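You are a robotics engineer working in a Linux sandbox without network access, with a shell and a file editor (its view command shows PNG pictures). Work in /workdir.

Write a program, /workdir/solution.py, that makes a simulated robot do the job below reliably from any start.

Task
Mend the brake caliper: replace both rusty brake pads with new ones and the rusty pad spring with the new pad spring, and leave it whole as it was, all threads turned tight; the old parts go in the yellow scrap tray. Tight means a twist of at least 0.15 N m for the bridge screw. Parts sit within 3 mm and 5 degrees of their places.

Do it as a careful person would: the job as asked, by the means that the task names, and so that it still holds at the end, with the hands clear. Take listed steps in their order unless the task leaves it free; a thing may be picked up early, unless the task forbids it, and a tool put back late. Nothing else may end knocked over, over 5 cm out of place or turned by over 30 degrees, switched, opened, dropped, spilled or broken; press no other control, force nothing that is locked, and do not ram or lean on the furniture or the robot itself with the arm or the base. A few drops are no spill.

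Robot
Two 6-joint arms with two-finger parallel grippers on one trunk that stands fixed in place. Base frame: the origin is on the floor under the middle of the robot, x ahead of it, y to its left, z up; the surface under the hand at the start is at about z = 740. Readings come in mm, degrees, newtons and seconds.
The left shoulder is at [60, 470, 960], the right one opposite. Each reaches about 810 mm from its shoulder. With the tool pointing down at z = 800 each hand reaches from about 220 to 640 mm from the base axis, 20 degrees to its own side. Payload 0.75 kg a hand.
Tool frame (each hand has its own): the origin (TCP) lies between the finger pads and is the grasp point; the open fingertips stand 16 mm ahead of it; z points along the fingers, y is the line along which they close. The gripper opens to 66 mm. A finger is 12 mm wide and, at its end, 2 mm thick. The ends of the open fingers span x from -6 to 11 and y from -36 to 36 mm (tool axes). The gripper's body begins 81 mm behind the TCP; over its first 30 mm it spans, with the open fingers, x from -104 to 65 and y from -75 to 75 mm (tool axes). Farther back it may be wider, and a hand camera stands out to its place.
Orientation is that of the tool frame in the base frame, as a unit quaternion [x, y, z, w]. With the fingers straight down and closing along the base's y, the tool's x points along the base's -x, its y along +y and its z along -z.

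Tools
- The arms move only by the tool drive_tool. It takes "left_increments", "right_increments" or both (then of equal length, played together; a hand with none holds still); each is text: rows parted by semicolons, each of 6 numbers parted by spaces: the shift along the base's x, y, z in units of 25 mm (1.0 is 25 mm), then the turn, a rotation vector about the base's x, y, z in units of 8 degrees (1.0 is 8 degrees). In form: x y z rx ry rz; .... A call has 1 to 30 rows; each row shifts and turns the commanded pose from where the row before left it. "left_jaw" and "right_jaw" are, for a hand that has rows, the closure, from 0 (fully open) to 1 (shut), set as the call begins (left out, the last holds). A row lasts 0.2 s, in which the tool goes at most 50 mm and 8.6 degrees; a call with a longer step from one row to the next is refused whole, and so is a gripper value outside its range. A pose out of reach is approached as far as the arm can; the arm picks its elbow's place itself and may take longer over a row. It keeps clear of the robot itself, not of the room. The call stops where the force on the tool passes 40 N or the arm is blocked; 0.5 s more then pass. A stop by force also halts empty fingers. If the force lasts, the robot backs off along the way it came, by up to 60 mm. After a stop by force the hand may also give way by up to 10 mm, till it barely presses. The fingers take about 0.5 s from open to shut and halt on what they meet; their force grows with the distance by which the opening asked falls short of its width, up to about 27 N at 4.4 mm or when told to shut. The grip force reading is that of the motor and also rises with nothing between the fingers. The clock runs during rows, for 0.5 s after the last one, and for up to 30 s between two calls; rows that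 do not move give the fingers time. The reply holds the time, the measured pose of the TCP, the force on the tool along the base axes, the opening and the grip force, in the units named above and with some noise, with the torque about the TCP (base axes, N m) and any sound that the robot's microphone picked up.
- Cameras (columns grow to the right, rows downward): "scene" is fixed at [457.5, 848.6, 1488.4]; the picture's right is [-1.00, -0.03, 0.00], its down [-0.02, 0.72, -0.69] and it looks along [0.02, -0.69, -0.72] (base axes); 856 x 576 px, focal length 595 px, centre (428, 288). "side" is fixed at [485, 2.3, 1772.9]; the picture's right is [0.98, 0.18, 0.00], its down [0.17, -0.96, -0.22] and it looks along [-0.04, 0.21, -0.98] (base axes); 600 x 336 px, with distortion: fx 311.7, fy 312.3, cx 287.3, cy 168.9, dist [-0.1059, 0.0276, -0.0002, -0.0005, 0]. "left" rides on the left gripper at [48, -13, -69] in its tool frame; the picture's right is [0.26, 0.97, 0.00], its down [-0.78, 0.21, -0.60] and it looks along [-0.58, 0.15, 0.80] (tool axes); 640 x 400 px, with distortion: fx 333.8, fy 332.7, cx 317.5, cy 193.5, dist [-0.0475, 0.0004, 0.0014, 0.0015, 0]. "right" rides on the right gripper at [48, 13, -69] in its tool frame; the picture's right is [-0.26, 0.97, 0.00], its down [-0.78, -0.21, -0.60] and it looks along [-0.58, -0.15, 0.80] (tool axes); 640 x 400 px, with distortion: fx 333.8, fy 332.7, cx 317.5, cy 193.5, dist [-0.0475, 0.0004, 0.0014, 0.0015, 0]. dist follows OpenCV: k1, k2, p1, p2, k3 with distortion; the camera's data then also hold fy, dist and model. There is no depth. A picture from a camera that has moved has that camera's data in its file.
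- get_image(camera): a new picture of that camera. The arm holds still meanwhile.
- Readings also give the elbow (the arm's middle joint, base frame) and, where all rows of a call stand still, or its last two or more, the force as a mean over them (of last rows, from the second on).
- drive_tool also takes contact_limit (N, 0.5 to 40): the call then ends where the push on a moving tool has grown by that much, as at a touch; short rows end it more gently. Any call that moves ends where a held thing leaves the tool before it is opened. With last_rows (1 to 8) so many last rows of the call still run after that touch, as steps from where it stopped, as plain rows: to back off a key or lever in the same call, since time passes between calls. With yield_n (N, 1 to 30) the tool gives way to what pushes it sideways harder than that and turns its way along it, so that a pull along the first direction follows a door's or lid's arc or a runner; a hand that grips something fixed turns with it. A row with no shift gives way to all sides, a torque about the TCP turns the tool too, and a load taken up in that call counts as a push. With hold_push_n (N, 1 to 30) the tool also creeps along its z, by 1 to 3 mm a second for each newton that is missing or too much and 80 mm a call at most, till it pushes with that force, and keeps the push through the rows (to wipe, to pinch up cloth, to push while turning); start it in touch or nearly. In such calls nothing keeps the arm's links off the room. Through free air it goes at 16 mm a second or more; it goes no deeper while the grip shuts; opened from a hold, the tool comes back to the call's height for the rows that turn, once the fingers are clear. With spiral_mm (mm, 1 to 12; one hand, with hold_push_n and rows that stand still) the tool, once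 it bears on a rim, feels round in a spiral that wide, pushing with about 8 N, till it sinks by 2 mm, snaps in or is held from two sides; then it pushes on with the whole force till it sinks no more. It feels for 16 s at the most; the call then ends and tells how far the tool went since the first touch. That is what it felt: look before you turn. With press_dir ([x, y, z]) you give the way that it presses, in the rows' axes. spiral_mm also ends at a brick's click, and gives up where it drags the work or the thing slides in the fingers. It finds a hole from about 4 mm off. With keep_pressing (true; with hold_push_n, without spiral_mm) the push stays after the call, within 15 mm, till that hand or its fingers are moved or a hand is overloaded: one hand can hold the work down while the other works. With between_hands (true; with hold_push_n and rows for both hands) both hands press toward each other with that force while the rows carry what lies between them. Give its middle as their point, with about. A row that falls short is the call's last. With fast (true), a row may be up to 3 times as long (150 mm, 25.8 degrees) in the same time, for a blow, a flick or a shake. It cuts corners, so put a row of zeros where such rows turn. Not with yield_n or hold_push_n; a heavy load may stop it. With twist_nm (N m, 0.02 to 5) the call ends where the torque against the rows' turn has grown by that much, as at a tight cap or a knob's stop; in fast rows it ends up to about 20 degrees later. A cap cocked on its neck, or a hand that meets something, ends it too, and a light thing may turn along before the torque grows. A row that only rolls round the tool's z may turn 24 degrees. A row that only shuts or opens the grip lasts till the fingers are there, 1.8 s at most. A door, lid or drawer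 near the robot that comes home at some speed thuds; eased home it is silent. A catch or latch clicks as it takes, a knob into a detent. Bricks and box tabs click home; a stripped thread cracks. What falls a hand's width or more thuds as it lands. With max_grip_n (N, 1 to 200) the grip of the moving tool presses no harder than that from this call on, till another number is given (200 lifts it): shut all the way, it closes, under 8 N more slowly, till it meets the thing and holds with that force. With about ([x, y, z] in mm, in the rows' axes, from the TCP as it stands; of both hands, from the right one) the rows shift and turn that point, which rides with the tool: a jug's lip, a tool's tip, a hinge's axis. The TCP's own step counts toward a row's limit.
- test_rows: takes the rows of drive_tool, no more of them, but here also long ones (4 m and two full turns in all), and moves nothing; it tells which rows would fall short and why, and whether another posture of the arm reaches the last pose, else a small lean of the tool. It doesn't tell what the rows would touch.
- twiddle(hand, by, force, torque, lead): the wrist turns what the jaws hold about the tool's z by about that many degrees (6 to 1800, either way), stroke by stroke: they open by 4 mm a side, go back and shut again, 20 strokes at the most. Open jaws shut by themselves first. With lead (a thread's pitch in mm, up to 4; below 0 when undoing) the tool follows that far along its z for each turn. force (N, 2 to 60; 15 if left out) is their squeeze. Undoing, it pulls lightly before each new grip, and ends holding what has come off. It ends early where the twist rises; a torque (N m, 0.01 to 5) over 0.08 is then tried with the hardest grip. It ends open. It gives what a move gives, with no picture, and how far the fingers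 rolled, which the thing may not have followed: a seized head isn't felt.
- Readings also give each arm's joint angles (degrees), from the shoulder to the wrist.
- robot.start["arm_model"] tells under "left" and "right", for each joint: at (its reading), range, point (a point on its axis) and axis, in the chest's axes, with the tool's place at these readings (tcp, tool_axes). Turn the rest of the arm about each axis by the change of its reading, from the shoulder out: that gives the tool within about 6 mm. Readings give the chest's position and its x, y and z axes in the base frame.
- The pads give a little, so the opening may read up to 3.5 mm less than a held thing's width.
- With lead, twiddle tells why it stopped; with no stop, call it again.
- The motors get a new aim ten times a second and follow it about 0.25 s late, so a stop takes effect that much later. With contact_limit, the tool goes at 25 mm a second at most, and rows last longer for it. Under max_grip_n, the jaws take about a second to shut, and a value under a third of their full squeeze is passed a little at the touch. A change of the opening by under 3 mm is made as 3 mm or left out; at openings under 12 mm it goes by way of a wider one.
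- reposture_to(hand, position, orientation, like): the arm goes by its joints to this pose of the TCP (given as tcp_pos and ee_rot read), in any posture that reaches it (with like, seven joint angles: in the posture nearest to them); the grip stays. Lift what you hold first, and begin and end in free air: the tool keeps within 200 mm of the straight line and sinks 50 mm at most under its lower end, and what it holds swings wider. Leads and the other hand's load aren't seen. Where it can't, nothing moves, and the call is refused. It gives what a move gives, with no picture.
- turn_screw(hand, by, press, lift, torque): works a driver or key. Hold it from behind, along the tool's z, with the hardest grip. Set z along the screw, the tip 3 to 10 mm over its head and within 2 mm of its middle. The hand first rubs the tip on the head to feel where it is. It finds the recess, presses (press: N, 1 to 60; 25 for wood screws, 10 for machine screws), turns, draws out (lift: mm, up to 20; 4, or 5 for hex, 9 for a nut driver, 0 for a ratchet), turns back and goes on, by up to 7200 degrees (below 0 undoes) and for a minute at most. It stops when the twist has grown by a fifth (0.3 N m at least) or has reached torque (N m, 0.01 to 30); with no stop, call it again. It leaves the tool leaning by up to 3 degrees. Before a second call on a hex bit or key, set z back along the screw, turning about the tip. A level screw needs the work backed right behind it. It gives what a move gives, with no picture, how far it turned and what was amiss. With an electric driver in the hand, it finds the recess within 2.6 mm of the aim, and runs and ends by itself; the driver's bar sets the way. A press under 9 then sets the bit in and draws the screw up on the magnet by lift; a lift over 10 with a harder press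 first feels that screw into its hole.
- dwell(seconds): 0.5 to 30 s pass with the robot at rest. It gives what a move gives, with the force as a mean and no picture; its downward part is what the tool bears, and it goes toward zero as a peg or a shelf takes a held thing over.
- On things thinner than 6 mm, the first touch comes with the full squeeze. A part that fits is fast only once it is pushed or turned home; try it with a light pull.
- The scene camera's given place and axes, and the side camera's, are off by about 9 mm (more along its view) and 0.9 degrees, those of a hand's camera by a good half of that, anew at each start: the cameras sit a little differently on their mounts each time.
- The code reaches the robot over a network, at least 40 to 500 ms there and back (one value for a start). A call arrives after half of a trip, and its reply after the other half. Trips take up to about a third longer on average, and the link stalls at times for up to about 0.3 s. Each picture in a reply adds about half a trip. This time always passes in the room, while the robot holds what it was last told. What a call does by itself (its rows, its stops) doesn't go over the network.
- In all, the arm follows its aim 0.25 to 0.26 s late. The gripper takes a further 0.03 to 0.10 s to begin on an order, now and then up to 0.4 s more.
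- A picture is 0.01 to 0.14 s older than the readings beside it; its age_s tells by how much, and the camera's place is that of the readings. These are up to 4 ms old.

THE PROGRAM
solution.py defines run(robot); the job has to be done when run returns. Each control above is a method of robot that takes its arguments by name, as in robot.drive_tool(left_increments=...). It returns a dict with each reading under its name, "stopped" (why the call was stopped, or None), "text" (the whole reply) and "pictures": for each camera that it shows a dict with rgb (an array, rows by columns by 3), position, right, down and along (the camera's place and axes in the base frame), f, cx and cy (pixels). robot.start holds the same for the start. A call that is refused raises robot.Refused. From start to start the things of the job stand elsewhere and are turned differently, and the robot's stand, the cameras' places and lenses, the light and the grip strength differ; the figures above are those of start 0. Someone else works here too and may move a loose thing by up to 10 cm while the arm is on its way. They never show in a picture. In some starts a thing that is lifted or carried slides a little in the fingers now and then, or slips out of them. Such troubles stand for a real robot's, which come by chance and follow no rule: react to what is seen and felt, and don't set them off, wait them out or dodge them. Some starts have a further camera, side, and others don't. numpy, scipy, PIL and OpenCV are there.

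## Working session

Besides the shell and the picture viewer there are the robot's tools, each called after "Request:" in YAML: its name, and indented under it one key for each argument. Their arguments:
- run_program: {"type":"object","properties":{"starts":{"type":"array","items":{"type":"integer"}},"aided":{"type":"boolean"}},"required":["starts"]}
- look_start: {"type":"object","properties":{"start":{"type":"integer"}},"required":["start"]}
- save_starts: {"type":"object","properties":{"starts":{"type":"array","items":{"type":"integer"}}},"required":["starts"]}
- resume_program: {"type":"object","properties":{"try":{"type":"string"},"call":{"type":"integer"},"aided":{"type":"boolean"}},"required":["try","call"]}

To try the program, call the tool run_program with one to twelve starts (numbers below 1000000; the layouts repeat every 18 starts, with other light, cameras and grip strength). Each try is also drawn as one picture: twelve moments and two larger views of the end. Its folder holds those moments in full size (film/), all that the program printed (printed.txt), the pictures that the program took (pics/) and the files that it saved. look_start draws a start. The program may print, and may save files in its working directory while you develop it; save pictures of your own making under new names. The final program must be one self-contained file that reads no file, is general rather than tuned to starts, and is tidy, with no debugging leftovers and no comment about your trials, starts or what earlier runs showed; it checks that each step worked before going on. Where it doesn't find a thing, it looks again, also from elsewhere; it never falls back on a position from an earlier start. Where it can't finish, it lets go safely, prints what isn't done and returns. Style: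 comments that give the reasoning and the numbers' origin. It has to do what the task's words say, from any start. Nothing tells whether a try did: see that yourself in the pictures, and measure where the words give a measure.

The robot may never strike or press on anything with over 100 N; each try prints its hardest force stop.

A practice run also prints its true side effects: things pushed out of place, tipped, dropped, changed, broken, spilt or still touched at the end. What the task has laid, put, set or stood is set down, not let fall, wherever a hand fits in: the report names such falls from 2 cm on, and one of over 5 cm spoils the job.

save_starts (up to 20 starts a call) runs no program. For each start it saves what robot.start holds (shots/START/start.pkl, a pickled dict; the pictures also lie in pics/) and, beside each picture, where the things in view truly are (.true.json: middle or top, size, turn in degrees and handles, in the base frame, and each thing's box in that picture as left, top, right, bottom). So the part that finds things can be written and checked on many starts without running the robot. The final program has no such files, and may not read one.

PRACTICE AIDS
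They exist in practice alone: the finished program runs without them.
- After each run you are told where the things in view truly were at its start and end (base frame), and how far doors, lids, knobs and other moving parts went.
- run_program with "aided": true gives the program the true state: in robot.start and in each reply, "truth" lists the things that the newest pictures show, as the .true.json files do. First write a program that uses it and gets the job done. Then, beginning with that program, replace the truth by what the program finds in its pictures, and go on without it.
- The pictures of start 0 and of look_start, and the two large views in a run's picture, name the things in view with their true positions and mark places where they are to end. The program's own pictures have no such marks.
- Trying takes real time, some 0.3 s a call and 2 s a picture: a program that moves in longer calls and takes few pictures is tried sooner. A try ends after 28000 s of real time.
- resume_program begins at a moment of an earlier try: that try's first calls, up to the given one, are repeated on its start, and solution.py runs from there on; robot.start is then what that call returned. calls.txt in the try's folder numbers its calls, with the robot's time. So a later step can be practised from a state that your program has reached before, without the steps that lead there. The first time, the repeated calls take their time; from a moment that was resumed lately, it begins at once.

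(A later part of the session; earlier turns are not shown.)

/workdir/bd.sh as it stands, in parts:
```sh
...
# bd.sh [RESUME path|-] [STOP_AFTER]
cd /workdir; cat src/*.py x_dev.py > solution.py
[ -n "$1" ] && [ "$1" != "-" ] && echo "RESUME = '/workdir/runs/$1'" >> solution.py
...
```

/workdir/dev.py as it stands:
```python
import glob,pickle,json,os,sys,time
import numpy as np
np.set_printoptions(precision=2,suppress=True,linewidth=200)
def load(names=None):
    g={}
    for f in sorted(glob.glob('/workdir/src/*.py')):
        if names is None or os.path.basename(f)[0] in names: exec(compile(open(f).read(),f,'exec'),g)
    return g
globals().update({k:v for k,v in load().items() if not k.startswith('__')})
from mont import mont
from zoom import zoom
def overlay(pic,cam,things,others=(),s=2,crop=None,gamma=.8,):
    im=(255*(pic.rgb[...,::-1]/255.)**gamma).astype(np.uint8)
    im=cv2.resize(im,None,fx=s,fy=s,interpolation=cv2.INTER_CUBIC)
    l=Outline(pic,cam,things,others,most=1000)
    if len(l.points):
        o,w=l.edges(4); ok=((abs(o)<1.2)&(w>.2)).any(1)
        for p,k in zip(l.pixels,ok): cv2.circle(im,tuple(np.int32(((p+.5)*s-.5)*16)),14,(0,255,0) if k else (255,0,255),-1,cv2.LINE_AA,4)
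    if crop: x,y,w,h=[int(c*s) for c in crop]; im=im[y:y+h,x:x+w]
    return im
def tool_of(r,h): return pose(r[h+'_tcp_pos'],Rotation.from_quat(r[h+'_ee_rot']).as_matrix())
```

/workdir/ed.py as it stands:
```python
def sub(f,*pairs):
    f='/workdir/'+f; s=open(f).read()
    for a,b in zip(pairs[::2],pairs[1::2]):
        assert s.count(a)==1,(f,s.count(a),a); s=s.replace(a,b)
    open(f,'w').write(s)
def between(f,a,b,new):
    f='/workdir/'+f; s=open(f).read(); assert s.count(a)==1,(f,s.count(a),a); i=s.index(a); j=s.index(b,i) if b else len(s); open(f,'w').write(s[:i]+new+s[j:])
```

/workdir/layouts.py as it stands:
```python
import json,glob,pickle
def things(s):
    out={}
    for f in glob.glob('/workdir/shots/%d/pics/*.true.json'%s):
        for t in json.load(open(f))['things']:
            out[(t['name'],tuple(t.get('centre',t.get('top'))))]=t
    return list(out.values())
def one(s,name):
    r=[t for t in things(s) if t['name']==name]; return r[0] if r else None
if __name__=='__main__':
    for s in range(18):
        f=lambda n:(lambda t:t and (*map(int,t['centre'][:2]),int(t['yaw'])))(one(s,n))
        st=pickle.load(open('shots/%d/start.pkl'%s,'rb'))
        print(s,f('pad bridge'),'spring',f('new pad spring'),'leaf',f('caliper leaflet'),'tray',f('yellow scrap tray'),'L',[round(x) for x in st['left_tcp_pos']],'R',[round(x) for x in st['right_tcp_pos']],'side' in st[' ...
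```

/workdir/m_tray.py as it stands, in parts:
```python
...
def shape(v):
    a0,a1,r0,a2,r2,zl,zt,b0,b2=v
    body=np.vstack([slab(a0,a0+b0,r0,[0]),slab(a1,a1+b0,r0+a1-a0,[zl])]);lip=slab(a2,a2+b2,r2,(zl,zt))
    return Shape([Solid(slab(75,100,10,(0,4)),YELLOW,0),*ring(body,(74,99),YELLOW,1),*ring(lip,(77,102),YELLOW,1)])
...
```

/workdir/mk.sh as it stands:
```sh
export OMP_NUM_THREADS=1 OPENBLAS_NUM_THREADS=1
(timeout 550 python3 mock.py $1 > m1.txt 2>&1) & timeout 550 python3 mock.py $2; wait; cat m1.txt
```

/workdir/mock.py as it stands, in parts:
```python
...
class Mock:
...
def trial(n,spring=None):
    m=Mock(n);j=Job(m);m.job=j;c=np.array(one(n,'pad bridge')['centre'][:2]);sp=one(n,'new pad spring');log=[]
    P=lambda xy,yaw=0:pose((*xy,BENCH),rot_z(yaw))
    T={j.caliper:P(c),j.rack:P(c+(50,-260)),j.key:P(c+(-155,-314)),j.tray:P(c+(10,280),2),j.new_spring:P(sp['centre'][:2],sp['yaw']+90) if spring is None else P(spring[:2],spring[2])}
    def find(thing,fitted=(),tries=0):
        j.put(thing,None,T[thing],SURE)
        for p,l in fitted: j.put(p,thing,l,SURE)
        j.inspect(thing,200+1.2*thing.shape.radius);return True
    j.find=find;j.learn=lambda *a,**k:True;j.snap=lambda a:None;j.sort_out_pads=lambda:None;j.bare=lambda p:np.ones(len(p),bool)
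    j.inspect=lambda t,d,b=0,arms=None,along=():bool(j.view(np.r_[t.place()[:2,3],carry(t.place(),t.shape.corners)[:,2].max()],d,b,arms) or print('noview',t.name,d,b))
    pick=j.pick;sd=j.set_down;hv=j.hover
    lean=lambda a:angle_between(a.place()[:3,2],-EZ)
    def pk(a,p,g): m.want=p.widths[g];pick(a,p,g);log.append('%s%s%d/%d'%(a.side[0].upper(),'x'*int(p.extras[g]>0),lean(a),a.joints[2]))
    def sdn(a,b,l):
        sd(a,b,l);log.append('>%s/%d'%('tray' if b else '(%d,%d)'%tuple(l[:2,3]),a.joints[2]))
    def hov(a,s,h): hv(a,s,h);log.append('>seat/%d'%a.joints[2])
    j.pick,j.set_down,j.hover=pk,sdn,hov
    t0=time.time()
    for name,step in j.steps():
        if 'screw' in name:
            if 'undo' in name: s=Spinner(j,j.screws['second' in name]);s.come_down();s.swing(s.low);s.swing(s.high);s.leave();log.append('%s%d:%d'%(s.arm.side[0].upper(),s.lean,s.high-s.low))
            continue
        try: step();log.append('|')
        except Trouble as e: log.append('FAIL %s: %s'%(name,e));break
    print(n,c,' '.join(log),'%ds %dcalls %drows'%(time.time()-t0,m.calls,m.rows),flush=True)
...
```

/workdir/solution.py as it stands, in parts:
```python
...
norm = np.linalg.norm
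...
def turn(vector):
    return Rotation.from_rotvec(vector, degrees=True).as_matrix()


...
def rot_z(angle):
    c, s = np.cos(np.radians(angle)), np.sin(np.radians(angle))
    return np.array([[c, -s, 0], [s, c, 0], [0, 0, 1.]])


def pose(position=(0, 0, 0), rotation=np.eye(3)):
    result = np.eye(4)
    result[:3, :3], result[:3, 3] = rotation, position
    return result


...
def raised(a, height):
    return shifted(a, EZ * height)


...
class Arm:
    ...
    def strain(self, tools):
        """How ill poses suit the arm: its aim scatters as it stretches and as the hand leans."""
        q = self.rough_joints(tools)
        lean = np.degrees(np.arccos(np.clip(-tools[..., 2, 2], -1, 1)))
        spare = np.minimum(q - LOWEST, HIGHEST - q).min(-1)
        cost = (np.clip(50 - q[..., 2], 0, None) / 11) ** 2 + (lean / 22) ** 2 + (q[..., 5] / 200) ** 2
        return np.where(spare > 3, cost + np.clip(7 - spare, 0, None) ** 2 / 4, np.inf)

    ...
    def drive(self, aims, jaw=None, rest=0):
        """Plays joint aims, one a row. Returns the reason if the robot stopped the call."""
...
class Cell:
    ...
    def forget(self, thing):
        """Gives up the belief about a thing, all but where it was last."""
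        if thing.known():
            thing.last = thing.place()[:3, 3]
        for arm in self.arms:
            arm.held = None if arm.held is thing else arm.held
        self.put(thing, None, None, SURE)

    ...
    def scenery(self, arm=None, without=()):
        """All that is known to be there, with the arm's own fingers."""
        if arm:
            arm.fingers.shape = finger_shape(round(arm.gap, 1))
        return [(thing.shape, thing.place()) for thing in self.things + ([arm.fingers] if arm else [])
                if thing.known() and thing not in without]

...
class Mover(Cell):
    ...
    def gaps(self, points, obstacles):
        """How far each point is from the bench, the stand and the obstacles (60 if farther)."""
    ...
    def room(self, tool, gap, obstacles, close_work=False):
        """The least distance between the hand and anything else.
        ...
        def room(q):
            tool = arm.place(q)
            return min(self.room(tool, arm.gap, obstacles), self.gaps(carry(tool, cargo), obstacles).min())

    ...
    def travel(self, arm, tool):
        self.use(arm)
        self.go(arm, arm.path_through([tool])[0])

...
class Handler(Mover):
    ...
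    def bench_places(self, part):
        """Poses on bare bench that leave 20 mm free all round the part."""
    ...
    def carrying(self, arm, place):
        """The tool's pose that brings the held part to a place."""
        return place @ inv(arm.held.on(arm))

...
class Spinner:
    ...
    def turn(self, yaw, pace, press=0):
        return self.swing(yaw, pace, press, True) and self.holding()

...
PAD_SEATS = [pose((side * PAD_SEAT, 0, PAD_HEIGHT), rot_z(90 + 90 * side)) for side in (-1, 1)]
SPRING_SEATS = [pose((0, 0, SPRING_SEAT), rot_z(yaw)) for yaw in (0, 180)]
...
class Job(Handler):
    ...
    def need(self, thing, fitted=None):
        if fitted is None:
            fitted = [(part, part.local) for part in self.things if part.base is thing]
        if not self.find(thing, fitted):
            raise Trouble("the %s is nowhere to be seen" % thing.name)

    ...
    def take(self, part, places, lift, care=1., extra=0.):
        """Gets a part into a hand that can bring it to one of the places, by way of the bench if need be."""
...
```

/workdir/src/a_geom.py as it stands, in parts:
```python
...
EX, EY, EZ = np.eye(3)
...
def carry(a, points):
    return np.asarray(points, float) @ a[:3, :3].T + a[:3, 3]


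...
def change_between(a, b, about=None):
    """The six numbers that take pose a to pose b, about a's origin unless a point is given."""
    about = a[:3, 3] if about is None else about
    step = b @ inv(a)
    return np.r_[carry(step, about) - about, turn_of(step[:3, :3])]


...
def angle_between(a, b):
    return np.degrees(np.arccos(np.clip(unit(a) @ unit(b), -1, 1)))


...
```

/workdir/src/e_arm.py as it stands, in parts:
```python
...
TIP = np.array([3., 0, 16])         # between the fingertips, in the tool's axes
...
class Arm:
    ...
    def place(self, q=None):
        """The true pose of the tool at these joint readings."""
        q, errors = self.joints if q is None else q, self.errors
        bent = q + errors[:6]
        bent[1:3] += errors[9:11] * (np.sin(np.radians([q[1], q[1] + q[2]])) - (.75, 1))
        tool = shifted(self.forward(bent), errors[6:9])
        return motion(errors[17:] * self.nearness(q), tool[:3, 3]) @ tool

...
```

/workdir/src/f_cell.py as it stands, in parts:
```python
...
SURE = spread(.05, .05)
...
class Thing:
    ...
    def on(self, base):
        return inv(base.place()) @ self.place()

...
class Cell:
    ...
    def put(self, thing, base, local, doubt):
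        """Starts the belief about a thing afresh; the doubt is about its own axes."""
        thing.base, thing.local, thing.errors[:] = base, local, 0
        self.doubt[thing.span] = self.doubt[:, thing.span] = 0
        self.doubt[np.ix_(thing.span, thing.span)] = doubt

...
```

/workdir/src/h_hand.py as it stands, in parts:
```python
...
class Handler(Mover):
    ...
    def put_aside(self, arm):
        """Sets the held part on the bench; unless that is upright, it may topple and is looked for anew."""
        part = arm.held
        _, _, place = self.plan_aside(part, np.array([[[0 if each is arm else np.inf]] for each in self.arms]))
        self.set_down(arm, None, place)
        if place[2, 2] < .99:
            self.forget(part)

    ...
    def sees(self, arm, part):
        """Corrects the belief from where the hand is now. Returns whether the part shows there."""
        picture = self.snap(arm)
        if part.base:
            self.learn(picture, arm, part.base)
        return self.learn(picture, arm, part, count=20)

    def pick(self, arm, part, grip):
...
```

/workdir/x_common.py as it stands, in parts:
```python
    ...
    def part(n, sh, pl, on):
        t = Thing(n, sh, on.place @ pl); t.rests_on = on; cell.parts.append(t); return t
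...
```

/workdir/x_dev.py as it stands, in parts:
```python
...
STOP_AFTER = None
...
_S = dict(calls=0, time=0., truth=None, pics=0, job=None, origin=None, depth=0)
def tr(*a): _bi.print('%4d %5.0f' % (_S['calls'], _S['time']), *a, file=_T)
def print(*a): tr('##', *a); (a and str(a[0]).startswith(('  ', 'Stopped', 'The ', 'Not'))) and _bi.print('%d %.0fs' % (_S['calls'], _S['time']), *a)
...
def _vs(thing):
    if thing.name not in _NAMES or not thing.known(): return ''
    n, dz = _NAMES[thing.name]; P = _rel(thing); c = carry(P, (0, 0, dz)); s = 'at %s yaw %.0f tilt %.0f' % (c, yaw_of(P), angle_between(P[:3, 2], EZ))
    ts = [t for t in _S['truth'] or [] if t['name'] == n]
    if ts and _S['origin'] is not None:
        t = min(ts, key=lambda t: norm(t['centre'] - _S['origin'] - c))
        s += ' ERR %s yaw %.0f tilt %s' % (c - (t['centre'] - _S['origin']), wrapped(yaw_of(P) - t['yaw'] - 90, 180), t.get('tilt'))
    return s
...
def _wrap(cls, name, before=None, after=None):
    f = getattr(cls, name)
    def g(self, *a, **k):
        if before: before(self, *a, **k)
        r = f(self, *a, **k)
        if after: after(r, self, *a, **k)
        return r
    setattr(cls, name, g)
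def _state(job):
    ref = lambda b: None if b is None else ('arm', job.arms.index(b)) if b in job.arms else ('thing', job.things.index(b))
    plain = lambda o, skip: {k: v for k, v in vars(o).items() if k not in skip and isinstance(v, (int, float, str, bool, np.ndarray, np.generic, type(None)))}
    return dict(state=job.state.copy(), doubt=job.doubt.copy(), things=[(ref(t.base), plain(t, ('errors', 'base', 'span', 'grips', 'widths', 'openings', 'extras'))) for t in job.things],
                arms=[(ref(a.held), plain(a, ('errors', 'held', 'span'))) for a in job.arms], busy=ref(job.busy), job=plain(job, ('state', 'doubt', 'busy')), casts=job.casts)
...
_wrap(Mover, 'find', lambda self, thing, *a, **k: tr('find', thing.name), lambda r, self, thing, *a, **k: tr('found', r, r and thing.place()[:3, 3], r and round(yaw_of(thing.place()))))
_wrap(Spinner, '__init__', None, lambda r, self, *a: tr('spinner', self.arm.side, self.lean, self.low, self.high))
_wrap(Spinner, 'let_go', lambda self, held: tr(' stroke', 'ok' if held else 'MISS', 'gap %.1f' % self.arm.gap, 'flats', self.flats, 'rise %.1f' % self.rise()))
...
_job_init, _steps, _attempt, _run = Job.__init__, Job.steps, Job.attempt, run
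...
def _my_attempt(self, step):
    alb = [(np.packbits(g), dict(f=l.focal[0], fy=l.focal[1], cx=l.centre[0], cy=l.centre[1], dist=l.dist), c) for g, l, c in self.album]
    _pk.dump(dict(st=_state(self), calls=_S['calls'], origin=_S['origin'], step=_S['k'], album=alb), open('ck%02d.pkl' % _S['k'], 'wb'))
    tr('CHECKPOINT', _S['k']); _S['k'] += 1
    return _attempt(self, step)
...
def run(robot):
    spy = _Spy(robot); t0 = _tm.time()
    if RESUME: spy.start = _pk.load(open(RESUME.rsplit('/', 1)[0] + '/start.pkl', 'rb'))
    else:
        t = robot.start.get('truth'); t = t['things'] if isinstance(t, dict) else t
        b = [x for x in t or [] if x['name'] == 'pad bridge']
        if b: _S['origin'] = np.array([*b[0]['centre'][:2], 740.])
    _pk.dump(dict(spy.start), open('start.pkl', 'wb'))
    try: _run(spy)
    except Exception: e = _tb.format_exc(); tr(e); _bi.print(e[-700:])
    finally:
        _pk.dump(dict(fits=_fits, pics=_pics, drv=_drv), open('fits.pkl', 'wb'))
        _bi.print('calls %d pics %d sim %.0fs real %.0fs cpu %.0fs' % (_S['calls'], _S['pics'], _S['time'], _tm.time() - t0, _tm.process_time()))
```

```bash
            self.busy.rise(BENCH + 190 - self.busy.place()[2, 3])
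        floor, self.floor, witnesses = self.floor, BENCH + 150, []
        try:
            for bearing in (0, -100, 100):
                arm = self.view(np.r_[point[:2], BENCH + 40], 330, bearing)
                if arm:
                    picture = self.snap(arm)
                    witnesses.append(Witness(picture, arm.camera(), [STAND, *self.scenery(arm)]))
        finally:
            self.floor = floor
        return witnesses

    def whereabouts(self, part):
        """Poses, any side up, in which a part may lie near where it was last; the likeliest first."""
        witnesses, others, found = self.witnesses(part.last), self.scenery(), []
        for point in clusters(witnesses, part.shape, part.last)[:3] if witnesses else []:
            score, place = likeliest(witnesses, part.shape, point, lambda points: self.gaps(points, others))
            doubt, about, agreed = spread(3, 4), carry(place, part.shape.middle), 0
            for witness in witnesses:
                result = fit(witness.picture, witness.camera, [(part.shape, place)], witness.others, doubt, about)
                if result.good(12, .5):
                    place, doubt, agreed = result.step @ place, result.covariance + spread(.7, .3), agreed + 1
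            if agreed:
                found.append((score, place))
        return [place for _, place in sorted(found, key=lambda entry: -entry[0])]

''')
sub('src/g_move.py','def level(place, rests):','''def resting(height, period):
    return [pose((0, 0, BENCH + height), rot_z(yaw)) for yaw in range(0, period, 15)]


def level(place, rests):''')
sub('src/e_arm.py','''    def open_to(self, gap):''','''    def rise(self, height):
        """Goes straight up by so much, or as far as it can."""
        for target in (raised(self.place(), each) for each in np.arange(height, 5, -15)):
            if self.joints_for(target) is not None:
                return self.glide(target)

    def open_to(self, gap):''')
between('src/j_job.py','def resting','PAD_SEATS = ','''def make_pad(name, plate, lining):
    # The tab is 4.7 thick and stands 12 mm over the deck; the fingertips stop 2.5 mm above that.
    grips = pinches((-4.65, 0, 22.5), EX, 4.5, 10)
    # A pad that lies flat can be stood up by the edges of its tab, or only moved by its body.
    makeshifts = [*all_round([(-4.65, 0, 21), (-4.65, 0, 24)], EY, 27.5, 12, 1),
                  *all_round([(-4.65, 0, 26)], EX, 4.5, 10, 1),
                  *all_round([(0, y, z) for y in (-30, 0, 30) for z in (-22, 3)], EX, 13.5, 12, 2),
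                  *all_round([(x, y, -9) for x in (-3, 3) for y in (-25, 25)], EZ, 45.4, 12, 3)]
    return Part(name, pad_shape(plate, lining), plate, 360, 64, grips, makeshifts,
                [(rot_y(90), 25), (rot_y(-90), 30)])


def make_spring(name, paint):
    # By the sides of its hump; across its ends only if it cannot be reached otherwise.
    grips = pinches((0, 0, 3.5), EY, 20, 10) + pinches((0, 0, 4), EX, 37.3, 10, 4)
    makeshifts = [grip for skew in (-30, -15, 0, 15, 30) for slant in (-16, -8, 0, 8, 16) for x in (-10, 0, 10)
                  for grip in pinches((x, 0, 3.5), rot_z(skew) @ EY, 20, 12 + abs(skew) / 5,
                                      1 + abs(skew) / 10 + abs(slant) / 5, slant)]
    makeshifts += [*all_round([(0, -9, 6), (0, 9, 6)], EX, 37.3, 10, 2),
                   *all_round([(x, 0, z) for x in (-12, 12) for z in (8, 11)], EY, 18.5, 12, 2)]
    # From its back it is turned until it stands on one wing, and then falls the right way up.
    tilts = [(rot_x(side * angle), angle / 3) for angle in (25, 45, 60, 72) for side in (1, -1)]
    return Part(name, spring_shape(paint), paint, 180, 28, grips, makeshifts, [*tilts, (rot_x(180), 45)])


def make_bridge():
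    return Part("bridge", bridge_shape(), YELLOW, 180, 30, pinches((0, 0, 9.5), EX, 25.2, 7),
                all_round([(0, y, 12) for y in (-25, 0, 25)], EX, 25.2, 10, 1))


''')
sub('src/j_job.py','Part("bridge", bridge_shape(), YELLOW, resting(0, 180), pinches((0, 0, 9.5), EX, 25.2, 7), 30)','make_bridge()',
 '"fit the first new pad", self.fit_pad)','"fit the first new pad", lambda: self.fit_pad(1))','"fit the second new pad", self.fit_pad)','"fit the second new pad", lambda: self.fit_pad(2))')
between('src/j_job.py','    def attempt','    def sort_out_pads','''    def attempt(self, step):
        """Runs a step. After a mishap it frees the hand and begins that step again."""
        for tries_left in range(7, -1, -1):
            try:
                self.free_hand()
                return step()
            except Trouble as trouble:
                if isinstance(trouble, Lost):
                    self.forget(trouble.thing)
                if not tries_left:
                    raise
                print("  %s; trying again" % trouble)

    def free_hand(self):
        """Sets down what the hand holds, or draws it back from what it is at."""
        arm = self.busy
        if arm and arm.held:
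            self.put_aside(arm)
        elif arm and self.room(arm.place(), arm.gap, self.scenery()) < 5:
            arm.open_to(max(arm.gap, 20))
            arm.glide(backed(arm.place(), 30), 5)

    def need(self, thing):
        """Looks for a thing unless its place is known."""
        if not (thing.known() or (isinstance(thing, Part) and self.locate(thing)) or self.find(thing)):
            raise Trouble("the %s is nowhere to be seen" % thing.name)

    def locate(self, part):
        """Finds a part that has fallen or been moved, whichever way up and wherever it has come to rest."""
        places = self.whereabouts(part) if part.last is not None else []
        # What shows in the tray may be other scrap that has toppled, so it is tried last.
        for place in sorted(places, key=self.in_tray):
            base, rests = self.support(part, place), [rest for rest, _ in part.stances]
            off = change_between(place, level(place, rests))
            if base is None and norm(off[:3]) < 4 and norm(off[3:]) < 6:
                self.put(part, None, level(place, rests), upright_doubt(place, 2, 2) + spread(.5, 1))
            else:
                self.put(part, base, inv(base.place()) @ place if base else place, spread(2, 3))
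            if base is self.tray and part.paint == RUST:
                return True
            if sum(self.inspect(part, 190, bearing) for bearing in (-50, 50)):
                return True
            self.put(part, None, None, SURE)
        return False

    def in_tray(self, place):
        return self.tray.known() and (abs(carry(inv(self.tray.place()), place[:3, 3])) < (72, 97, 55)).all()

    def support(self, part, place):
        """The fixture that a part is in or touches, if any."""
        for base in (self.caliper, self.rack):
            if base.shape.clearance(carry(inv(base.place()) @ place, part.shape.spots)).min() < 3:
                return base
        return self.tray if self.in_tray(place) else None

    def seated(self, part, seats):
        """Whether a part sits within the task's 3 mm and 5 degrees, less what the pictures may err."""
        if part.base is not self.caliper:
            return False
        misses = [change_between(seat, part.on(self.caliper)) for seat in seats]
        return any(norm(miss[:3]) < 2.7 and norm(miss[3:]) < 4.3 for miss in misses)

    def survey(self):
        for arm in self.arms:
            self.learn_fingers(Picture(self.robot.start["pictures"][arm.side]), arm)
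        for arm in self.arms:
            self.go(arm, PARKED)
        for part, seat in [(self.bridge, BRIDGE_SEATS[0]), *zip(self.screws, SCREW_SEATS),
                           *zip(self.old_pads, PAD_SEATS), (self.old_spring, SPRING_SEATS[0])]:
            self.put(part, self.caliper, seat, SURE)
        self.need(self.caliper)
        # Views from several sides tell each arm's joint errors apart.
        for arm in sorted(self.arms, key=lambda each: each is not self.busy):
            seen = [self.inspect(self.caliper, distance, bearing, [arm], [self.bridge])
                    for distance, bearing in ((300, 0), (230, -70), (200, 70), (180, 140), (180, -130))]
            if sum(seen) < 2:
                raise Lost(self.caliper, "does not show to the %s hand" % arm.side)
        for pad, x in zip(self.new_pads, (-27, 27)):
            self.put(pad, self.rack, pose((x, 0, 36)), SURE)
        self.need(self.rack)
        self.sort_out_pads()
        if not self.key.known():
            self.find(self.key, tries=5)    # only to keep clear of it
        self.need(self.new_spring)
        self.need(self.tray)
        self.floor = BENCH

''')
between('src/j_job.py','    def take(self','    def hang_screws','''    def take(self, part, places, lift, care=1., extra=0.):
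        """Gets a part into a hand that can bring it to one of the places, by way of the bench if need be."""
        for _ in range(6):
            self.need(part)
            cost, arm, grip, relay = self.plan(part, places, lift, care, extra)
            if np.isinf(cost):
                self.bring_out(part)
                continue
            self.pick(arm, part, grip)
            if relay is None:
                return arm
            self.set_down(arm, None, relay)
        raise Trouble("no good grip on the " + part.name)

    def best_place(self, arm, places, lift, extra=0.):
        """Of these places, the one that suits the grip the hand has; the last 3 mm the part may drop."""
        part = arm.held
        costs = self.strains(part, places, lift)[self.arms.index(arm), :, 0] + extra
        _, index = cheapest(costs, lambda p: self.clear(part, raised(places[p], 3), 0))
        if index is None:
            raise Trouble("the %s cannot be put in its place from this grip" % part.name)
        return places[index]

    def remove_bridge(self):
        """The loose screws hang in the bridge and go with it."""
        self.need(self.bridge)
        if self.bridge_pulled and self.seated(self.bridge, BRIDGE_SEATS):
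            # It did not come off before, so a screw may still be in its thread.
            self.seat_screws()
            for screw in self.screws:
                Spinner(self, screw).undo()
        if self.bridge.base is self.caliper:
            self.hang_screws(SCREW_FREE)
            places = self.bench_places(self.bridge)
            way = norm(places[:, :3, 3] - self.caliper.place()[:3, 3], axis=1) / 200
            # The middle of the bench is the only part that both arms reach; it is kept free.
            extra, self.bridge_pulled = way + 3 * (abs(places[:, 1, 3]) < 130), True
            arm = self.take(self.bridge, places, 25, extra=extra)
            self.hang_screws(0)
            self.set_down(arm, None, self.best_place(arm, places, 25, extra))
        self.hang_screws(9)

''')
sub('src/j_job.py','self.unsure = []','self.unsure, self.bridge_pulled = [], False')
between('src/j_job.py','    def scrap(self','    def fit_bridge','''    def scrap(self, part):
        self.need(self.tray)
        self.need(part)
        if part.base is self.tray:
            return
        if not self.inspect(self.tray, 300):
            raise Lost(self.tray, "is not where it was")
        places = self.tray_places(part)
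        # Scrap goes near the wall, which leaves room for the rest.
        extra = -abs(carry(inv(self.tray.place()), places[:, :3, 3])[:, 0]) / 100 + .5
        arm = self.take(part, places, 50, extra=extra)
        local = inv(self.tray.place()) @ self.best_place(arm, places, 50, extra)
        self.travel(arm, self.carrying(arm, raised(self.tray.place() @ local, 50)))
        if not self.shows_paint(self.check_hold(arm, self.tray), arm, self.tray):
            self.forget(self.tray)
            self.need(self.tray)
            local = inv(self.tray.place()) @ self.best_place(arm, self.tray_places(part), 50)
        self.set_down(arm, self.tray, local)

    def fit_pad(self, count):
        """Sees to it that so many new pads are seated."""
        for pad in self.new_pads:
            self.need(pad)
        pads = [pad for pad in self.new_pads if not self.seated(pad, PAD_SEATS)]
        if len(pads) <= 2 - count:
            return
        places = self.caliper.place() @ np.array(
            [seat for seat in PAD_SEATS if not any(self.seated(pad, [seat]) for pad in self.new_pads)])
        # A pad that has gone astray comes first; else the pairing that strains the arms least.
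        pads.sort(key=lambda pad: (pad.base is not self.caliper, pad.base is self.rack))
        if len(pads) == 2 and pads[0].base is self.rack:
            costs = [sum(self.plan(pad, place[None], pad.draw, 2)[0] for pad, place in zip(order, places))
                     for order in (pads, pads[::-1])]
            pads, places = pads[::1 if costs[0] < costs[1] else -1], places[:1]
        arm = self.take(pads[0], places, pads[0].draw, 2)
        seat = self.hover(arm, places, 70)
        # The window is 2 mm longer than the pad; the slot beside the disc 1.5 mm wider.
        out = EX * np.sign(seat[0, 3])
        self.corner_first(arm, seat, EY, 41, 52, 10, [
            (6, -4.5, -3.5 * out, 1), (-7, -4.5, -3.5 * out, 1), (-7, 5, 3 * out, 1), (-21, 2.5, 3 * out, 1),
            (-20, 2, 3 * out, 0), (-30, 1, 3 * out, 0), (-48, 0, out, 0)])
        self.seat(arm, seat)

    def fit_spring(self):
        self.need(self.new_spring)
        if self.seated(self.new_spring, SPRING_SEATS):
            return
        places = self.caliper.place() @ np.array(SPRING_SEATS)
        arm = self.take(self.new_spring, places, 28, 2)
        seat = self.hover(arm, places, 35)
        # It passes between the tabs, 18 mm above its seat, with 1.8 mm to spare on either side.
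        self.corner_first(arm, seat, EX, 19, 18, 15, [
            (5, -3.5, ORIGIN, 1), (-5, -3.5, ORIGIN, 1), (-5, 4, ORIGIN, 1), (-9, 3.5, ORIGIN, 0)])
        arm.settle(self.carrying(arm, raised(self.caliper.place() @ seat, 9)), 1, 2)
        self.seat(arm, seat)

    def hover(self, arm, places, height):
        """Brings the held part over the seat that suits its grip, by way of a place from which both
        show well. Returns that seat in the caliper's axes."""
        seat = inv(self.caliper.place()) @ self.best_place(arm, places, height)
        for back in (45, 0):
            tool = backed(self.carrying(arm, raised(self.caliper.place() @ seat, height)), back)
            if arm.joints_for(tool) is not None:
                self.travel(arm, tool)
                self.check_hold(arm, self.caliper)
        self.best_place(arm, self.caliper.place() @ seat[None], height)     # it may have slid on the way
        return seat

    def corner_first(self, arm, seat, along, half, rim, tilt, stages):
        """Enters a close opening with one lower corner, then slides to that end and levels out.

        The arm's aim scatters by more than the play, but a tilted part has several mm of it.
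        Each stage gives that corner's height over the rim, its shift toward its own end, a
        further shift, and whether the part is still tilted. All is in the caliper's axes."""
        def tool(end, height, shift, aside, tilted):
            corner = seat[:3, 3] + end * half + bottom
            local = turned(seat, np.cross(EZ, end) * tilt * tilted, corner)
            return self.carrying(arm, self.caliper.place() @ shifted(local, end * shift + aside + EZ * (rim + height)))

        bottom = EZ * arm.held.shape.corners[:, 2].min()
        ends = sorted((along, -along), key=lambda each: arm.strain(tool(each, *stages[0])))
        if np.isinf(arm.strain(tool(ends[1], *stages[0]))):
            ends[1] = ends[0]
        for end in (ends[0], ends[0], ends[1]):
            arm.glide(tool(end, *stages[0]), 5)
            arm.settle(tool(end, *stages[0]), 1.2, 2, carry(arm.held.on(arm), bottom))
            self.check_hold(arm, self.caliper)
            lowest = carry(arm.held.on(arm), bottom)
            arm.settle(tool(end, *stages[0]), 1.2, 2, lowest)
            if all(arm.lower(tool(end, *stage), 2.5, lowest, (0, 3)) < 3.5 for stage in stages[1:]):
                return
            arm.glide(raised(arm.place(), arm.miss(tool(end, *stages[0]))[2] + 10), 4)
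            self.check_hold(arm, self.caliper)
        raise Trouble("the %s does not go into the caliper" % arm.held.name)

    def seat(self, arm, seat):
        """Lowers the part until it bears, lets it go, and measures how it sits."""
        part = arm.held
        high = arm.lower(self.carrying(arm, self.caliper.place() @ seat), 1)
        if high > 5:
            arm.glide(raised(arm.place(), part.draw), 4)
            raise Trouble("the %s does not reach its seat" % part.name)
        self.release(arm, self.caliper, seat, spread(1.5, 2.5))
        if not sum([self.sees(arm, part), self.inspect(part, 170, 60, [arm])]):
            raise Lost(part, "does not show in its seat")
        if not self.seated(part, [seat]):
            raise Trouble("the %s sits askew" % part.name)

''')
sub('src/j_job.py','''        places = self.caliper.place() @ np.array(BRIDGE_SEATS)
        self.inspect(self.bridge, 170, 90)
        arm = self.take(self.bridge, places, 30, 2)
        self.hang_screws(0)
        seat = inv(self.caliper.place()) @ self.best_place(arm, places, 30)
        self.hover(arm, seat, 30)
''','''        self.need(self.bridge)
        if self.seated(self.bridge, BRIDGE_SEATS):
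            return self.seat_screws()
        places = self.caliper.place() @ np.array(BRIDGE_SEATS)
        self.inspect(self.bridge, 170, 90)
        arm = self.take(self.bridge, places, 30, 2)
        self.hang_screws(0)
        seat = self.hover(arm, places, 30)
''')
sub('src/f_cell.py','''    def learn_fingers(''','''    def shows_paint(self, picture, arm, thing):
        """Whether a thing's paint shows about where it should; this works from too near for an outline."""
        paints = first_hit(arm.camera(), picture.rays(picture.grid.reshape(-1, 2)), self.scenery(arm))[1]
        expected, seen = paints == thing.paint, picture.paint[thing.paint][2::4, 2::4].ravel() > .5
        return (expected & seen).sum() >= .7 * (expected | seen).sum()

    def learn_fingers(''')
E
cat src/*.py > /tmp/all.py; python3 -m pyflakes /tmp/all.py; grep -n "arm.grip\|check_place" src/*.py
```

```text
python3.13: No module named pyflakes
```

```bash
cd /workdir && python3 - <<'E'
from ed import *
sub('x_dev.py','''_wrap(Spinner, '__init__',''','''_wit = []
_wrap(Mover, 'witnesses', None, lambda r, self, point: _wit.append(dict(pics=list(range(_S['pics'] - len(r) + 1, _S['pics'] + 1)), cams=[w.camera for w in r], st=_state(self), truth=_S['truth'], point=point)))
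_wrap(Mover, 'whereabouts', lambda self, part: tr('whereabouts', part.name, part.last), lambda r, self, part: (_wit[-1].update(thing=self.things.index(part), found=r), tr(' wit#%d' % (len(_wit) - 1), *['%s up %s' % (p[:3, 3], p[2, :3]) for p in r])))
_wrap(Job, 'locate', None, lambda r, self, part: tr('located', r, part.base and part.base.name, r and part.place()[2, :3], _vs(part)))
_wrap(Handler, 'plan_aside', None, lambda r, self, part, take: tr('aside', r[0].side, 'grip', r[1], 'rel', part.grips[r[1]][:3, 2], 'tip', carry(part.grips[r[1]], TIP), 'w', part.widths[r[1]], 'to', r[2][:3, 3], 'up', r[2][2, :3], 'lean %.0f' % angle_between((r[2] @ part.grips[r[1]])[:3, 2], -EZ)))
_wrap(Handler, 'refit', lambda self, p, arm: _S.update(was0=arm.held.on(arm)), lambda r, self, p, arm: tr('  refit', change_between(_S['was0'], arm.held.on(arm), TIP), 'gap %.1f' % arm.gap))
_wrap(Spinner, '__init__',''','drv=_drv)','drv=_drv, wit=_wit)')
sub('mock.py','''    def find(thing,fitted=(),tries=0):
        j.put(thing,None,T[thing],SURE)
        for p,l in fitted: j.put(p,thing,l,SURE)
''','''    def find(thing,tries=0):
        j.put(thing,None,T[thing],SURE)
''','def hov(a,s,h): hv(a,s,h);log.append(\'>seat/%d\'%a.joints[2])','def hov(a,s,h): r=hv(a,s,h);log.append(\'>seat/%d\'%a.joints[2]);return r',
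'm.want=p.widths[g];pick(a,p,g);log.append(\'%s%s%d/%d\'%(a.side[0].upper(),\'x\'*int(p.extras[g]>0),','m.want=p.widths[g];x=p.extras[g];pick(a,p,g);log.append(\'%s%s%d/%d\'%(a.side[0].upper(),\'x\'*int(x>0),',
'j.snap=lambda a:None;','j.snap=lambda a:None;j.shows_paint=lambda *a:True;')
E
sh mk.sh "0 1 2 3 4 5 6 7 8" "9 10 11 12 13 14 15 16 17"
```

```text
9 [ 525. -100.] | R25:100 R0:320 R19/43 >(345,-150)/64 | R14/42 >(370,25)/59 L0/51 >tray/64 | R15/42 >(395,25)/54 L5/49 >tray/52 | R30/40 >(395,25)/54 L5/49 >tray/49 | R15/51 >seat/41 | R30/56 >seat/39 | R14/94 >seat/41 | R19/106 >seat/41 | 20s 275calls 2629rows
10 [475.  50.] | L0:320 R20:100 L14/40 >(345,150)/104 | L14/42 >tray/109 | L14/45 >tray/73 | L25/41 >tray/107 | R5/48 >(345,0)/55 L15/66 >seat/44 | R0/63 >(320,0)/53 L24/78 >seat/40 | R0/75 >(320,-75)/76 L19/50 >seat/47 | L19/106 >seat/47 | 12s 287calls 2879rows
11 [475. -50.] | L20:100 R0:320 R14/42 >(370,-175)/81 | R20/48 >(320,100)/45 L0/82 >tray/67 | L34/40 >tray/54 | R30/47 >(345,125)/54 L0/81 >tray/58 | R14/67 >seat/44 | R25/66 >seat/42 | R15/51 >seat/41 | R19/96 >seat/47 | 18s 264calls 2611rows
12 [475. -50.] | L20:100 R0:320 R14/42 >(420,-350)/95 | R14/42 >(320,50)/57 L0/69 >tray/67 | L34/40 >tray/54 | R24/41 >(370,50)/60 L0/56 >tray/58 | R15/67 >seat/44 | R25/66 >seat/42 | R14/101 >seat/41 | R15/96 >seat/42 | 10s 264calls 2676rows
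13 [475. -50.] | L20:100 R0:320 R14/42 >(370,-175)/87 | R14/42 >(320,50)/57 L0/69 >tray/67 | L34/40 >tray/54 | R25/41 >(345,75)/58 L0/69 >tray/58 | R15/67 >seat/44 | R25/66 >seat/42 | R14/74 >seat/41 | R20/89 >seat/47 | 10s 262calls 2584rows
14 [ 525. -100.] | R25:100 R0:320 R19/43 >(445,-275)/80 | R14/42 >(370,25)/59 L0/51 >tray/64 | R15/42 >(395,25)/54 L5/49 >tray/52 | R29/40 >(395,25)/54 L5/49 >tray/49 | R15/51 >seat/41 | R30/56 >seat/40 | R14/94 >seat/41 | R20/82 >seat/43 | 12s 276calls 2635rows
15 [525. 100.] | L0:320 L25:100 L19/42 >(395,150)/100 | L14/42 >tray/97 | L15/42 >tray/59 | L29/40 >tray/57 | R10/43 >(395,0)/51 L15/55 >seat/41 | R30/36 >(420,-50)/49 L30/54 >seat/38 | R0/87 >(370,-25)/51 L14/55 >seat/41 | L19/96 >seat/41 | 13s 282calls 2778rows
16 [475. -50.] | L20:100 R0:320 R14/42 >(370,-175)/81 | R14/42 >(320,50)/57 L0/69 >tray/67 | L35/40 >tray/54 | R24/41 >(370,50)/60 L0/56 >tray/58 | R15/67 >seat/44 | R25/66 >seat/42 | R14/64 >seat/41 | R19/95 >seat/47 | 10s 261calls 2593rows
noview new spring 253.67488798311553 0
17 [475.  50.] | L0:320 R20:100 L14/40 >(345,150)/104 | L14/42 >tray/109 | L14/45 >tray/73 | L25/41 >tray/107 | R5/48 >(370,-25)/58 L15/52 >seat/44 | R0/63 >(370,-75)/64 L25/52 >seat/40 | R45/46 >(320,25)/88 L10/47 >seat/36 | L19/106 >seat/47 | 13s 292calls 3033rows
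0 [475. 150.] | L0:320 L0:320 L0/53 >(345,150)/88 | L0/54 >tray/81 | L0/57 >tray/99 | L5/46 >tray/87 | R20/40 >(320,50)/49 L0/67 >seat/56 | R5/44 >(320,25)/49 L5/62 >seat/45 | L15/44 >seat/69 | L0/88 >seat/53 | 12s 254calls 2450rows
1 [ 475. -150.] | R0:320 R0:320 R0/53 >(345,-150)/88 | R0/54 >(345,0)/48 L0/48 >tray/49 | R0/57 >(320,0)/54 L0/50 >tray/54 | R5/46 >(345,0)/53 L10/58 >tray/52 | R0/85 >seat/56 | R5/68 >seat/45 | Rx33/44 >(420,-325)/59 R0/99 >seat/53 | R0/88 >seat/53 | 16s 295calls 2766rows
2 [475.  50.] | L0:320 R20:100 L14/40 >(345,150)/104 | L14/42 >tray/109 | L14/45 >tray/73 | L25/41 >tray/107 | R5/48 >(370,-25)/58 L15/52 >seat/44 | R0/63 >(370,-75)/64 L25/52 >seat/40 | R35/40 >(320,25)/83 L10/47 >seat/36 | L19/106 >seat/47 | 19s 291calls 3052rows
3 [475.  50.] | L0:320 R20:100 L14/40 >(345,150)/104 | L14/42 >tray/109 | L14/45 >tray/73 | L25/41 >tray/107 | R0/63 >(370,-100)/73 L24/41 >seat/56 | R5/48 >(395,-100)/64 L30/45 >seat/46 | L15/44 >seat/41 | L19/106 >seat/47 | 20s 264calls 2746rows
4 [475.  50.] | L0:320 R20:100 L14/40 >(345,150)/104 | L14/42 >tray/109 | L14/45 >tray/73 | L25/41 >tray/107 | R5/48 >(370,0)/49 L15/60 >seat/44 | R0/63 >(345,-25)/55 L24/72 >seat/40 | R0/59 >(320,-50)/69 L14/53 >seat/41 | L19/106 >seat/47 | 18s 286calls 2886rows
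5 [475. -50.] | L20:100 R0:320 R14/42 >(320,-150)/74 | R14/42 >(320,50)/57 L0/69 >tray/67 | L34/40 >tray/54 | R25/41 >(370,50)/60 L0/56 >tray/58 | R14/67 >seat/44 | R25/66 >seat/42 | R14/100 >seat/41 | R10/83 >seat/35 | 11s 262calls 2624rows
6 [475.  50.] | L0:320 R20:100 L14/40 >(345,150)/104 | L14/42 >tray/109 | L14/45 >tray/73 | L25/41 >tray/107 | R5/48 >(370,-25)/58 L15/52 >seat/44 | R0/63 >(370,-75)/64 L25/52 >seat/40 | R5/84 >(320,-75)/69 L19/50 >seat/47 | L19/106 >seat/47 | 13s 286calls 2878rows
7 [475.  50.] | L0:320 R20:100 L14/40 >(320,150)/101 | L14/42 >tray/109 | L14/45 >tray/73 | L24/41 >tray/107 | R5/48 >(345,-50)/70 L15/49 >seat/44 | R0/63 >(370,-75)/64 L25/52 >seat/40 | L14/85 >seat/41 | L19/102 >seat/47 | 11s 263calls 2637rows
8 [475.  50.] | L0:320 R20:100 L14/40 >(345,150)/104 | L14/42 >tray/109 | L14/45 >tray/73 | L24/41 >tray/107 | R5/48 >(370,-25)/58 L15/52 >seat/44 | R0/63 >(370,-75)/64 L25/52 >seat/40 | R0/78 >(320,-75)/76 L19/50 >seat/47 | L19/106 >seat/47 | 12s 286calls 2879rows
```

```bash
cd /workdir && cat > x_drop.py <<'E'


# ---- drop test: lets parts fall on purpose to practise the recovery ----
CYCLES = [('pad', 'bench'), ('spring', 'bench'), ('pad', 'caliper'), ('pad', 'rack'), ('spring', 'caliper'), ('pad', 'tray')]
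def _cycle(job, kind, where, rng):
    part = job.new_spring if kind == 'spring' else job.new_pads[0]
    def get():
        places = job.bench_places(part); return job.take(part, places, 40, extra=norm(places[:, :2, 3] - (400, 0), axis=1) / 200)
    box_ = {}
    def first():
        arm = get()
        for _ in range(300):
            base = dict(bench=None, caliper=job.caliper, rack=job.rack, tray=job.tray)[where]
            xy = base.place()[:2, 3] + rng.normal(0, 25, 2) if base else rng.uniform((340, -250), (540, 250))
            top = dict(bench=0, caliper=125, rack=70, tray=40)[where]
            P = pose((*xy, part.rests[0][2, 3] + top + (rng.uniform(40, 160) if not base else rng.uniform(25, 50))), turn(rng.normal(0, 10, 3) * (1, 1, 0)) @ rot_z(rng.uniform(0, 360)))
            tool = job.carrying(arm, P)
            if arm.strain(tool) < 5 and job.gaps(carry(P, part.shape.corners), job.scenery(without=[part])).min() > 15 and job.room(tool, 40, job.scenery(without=[part])) > 15: break
        else: job.put_aside(arm); return
        job.travel(arm, tool); arm.drive([], jaw=1 - (arm.gap + 14) / 66, rest=6); job.forget(part); box_['t'] = _S['time']
        print('  DROP', kind, where, P[:3, 3])
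    _attempt(job, first)
    if 't' not in box_: return
    def second():
        job.need(part)
        print('   at', part.base and part.base.name, 'up', part.place()[2, :3], _vs(part))
        arm = job.take(part, job.caliper.place() @ raised(np.array(PAD_SEATS if kind == 'pad' else SPRING_SEATS), 100), 30) if False else get()
        job.put_aside(arm); ok = job.sees(arm, part)
        print('   back', ok, '%.0fs' % (_S['time'] - box_['t']), _vs(part))
    _attempt(job, second)
def _drop_steps(self):
    rng = np.random.default_rng(int(abs(self.arms[0].joints).sum() * 1000) + SEED)
    st = [_steps(self)[0]] + [('cycle', lambda c=c: _cycle(self, *c, rng)) for c in CYCLES]
    _S['k'] = _S.get('first', 0); return st[_S['k']:STOP_AFTER]
Job.steps = _drop_steps
def _once(self, step):
    global _attempt
    keep, _attempt = _attempt, (lambda s, f: f()) if _S.get('k') else _attempt
    def g():
        global _attempt
        _attempt = keep; step()
    return _my_attempt(self, g)
Job.attempt = _once
SEED = 0
E
sed -i 's/arm = job.take(part, job.caliper.place.*if False else get()/arm = get()/' x_drop.py
cat src/*.py x_dev.py x_drop.py > solution.py; echo "CYCLES = CYCLES[:4]; LIMIT=2500" >> solution.py; python3 -m py_compile solution.py
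```

```text
(no output)
```

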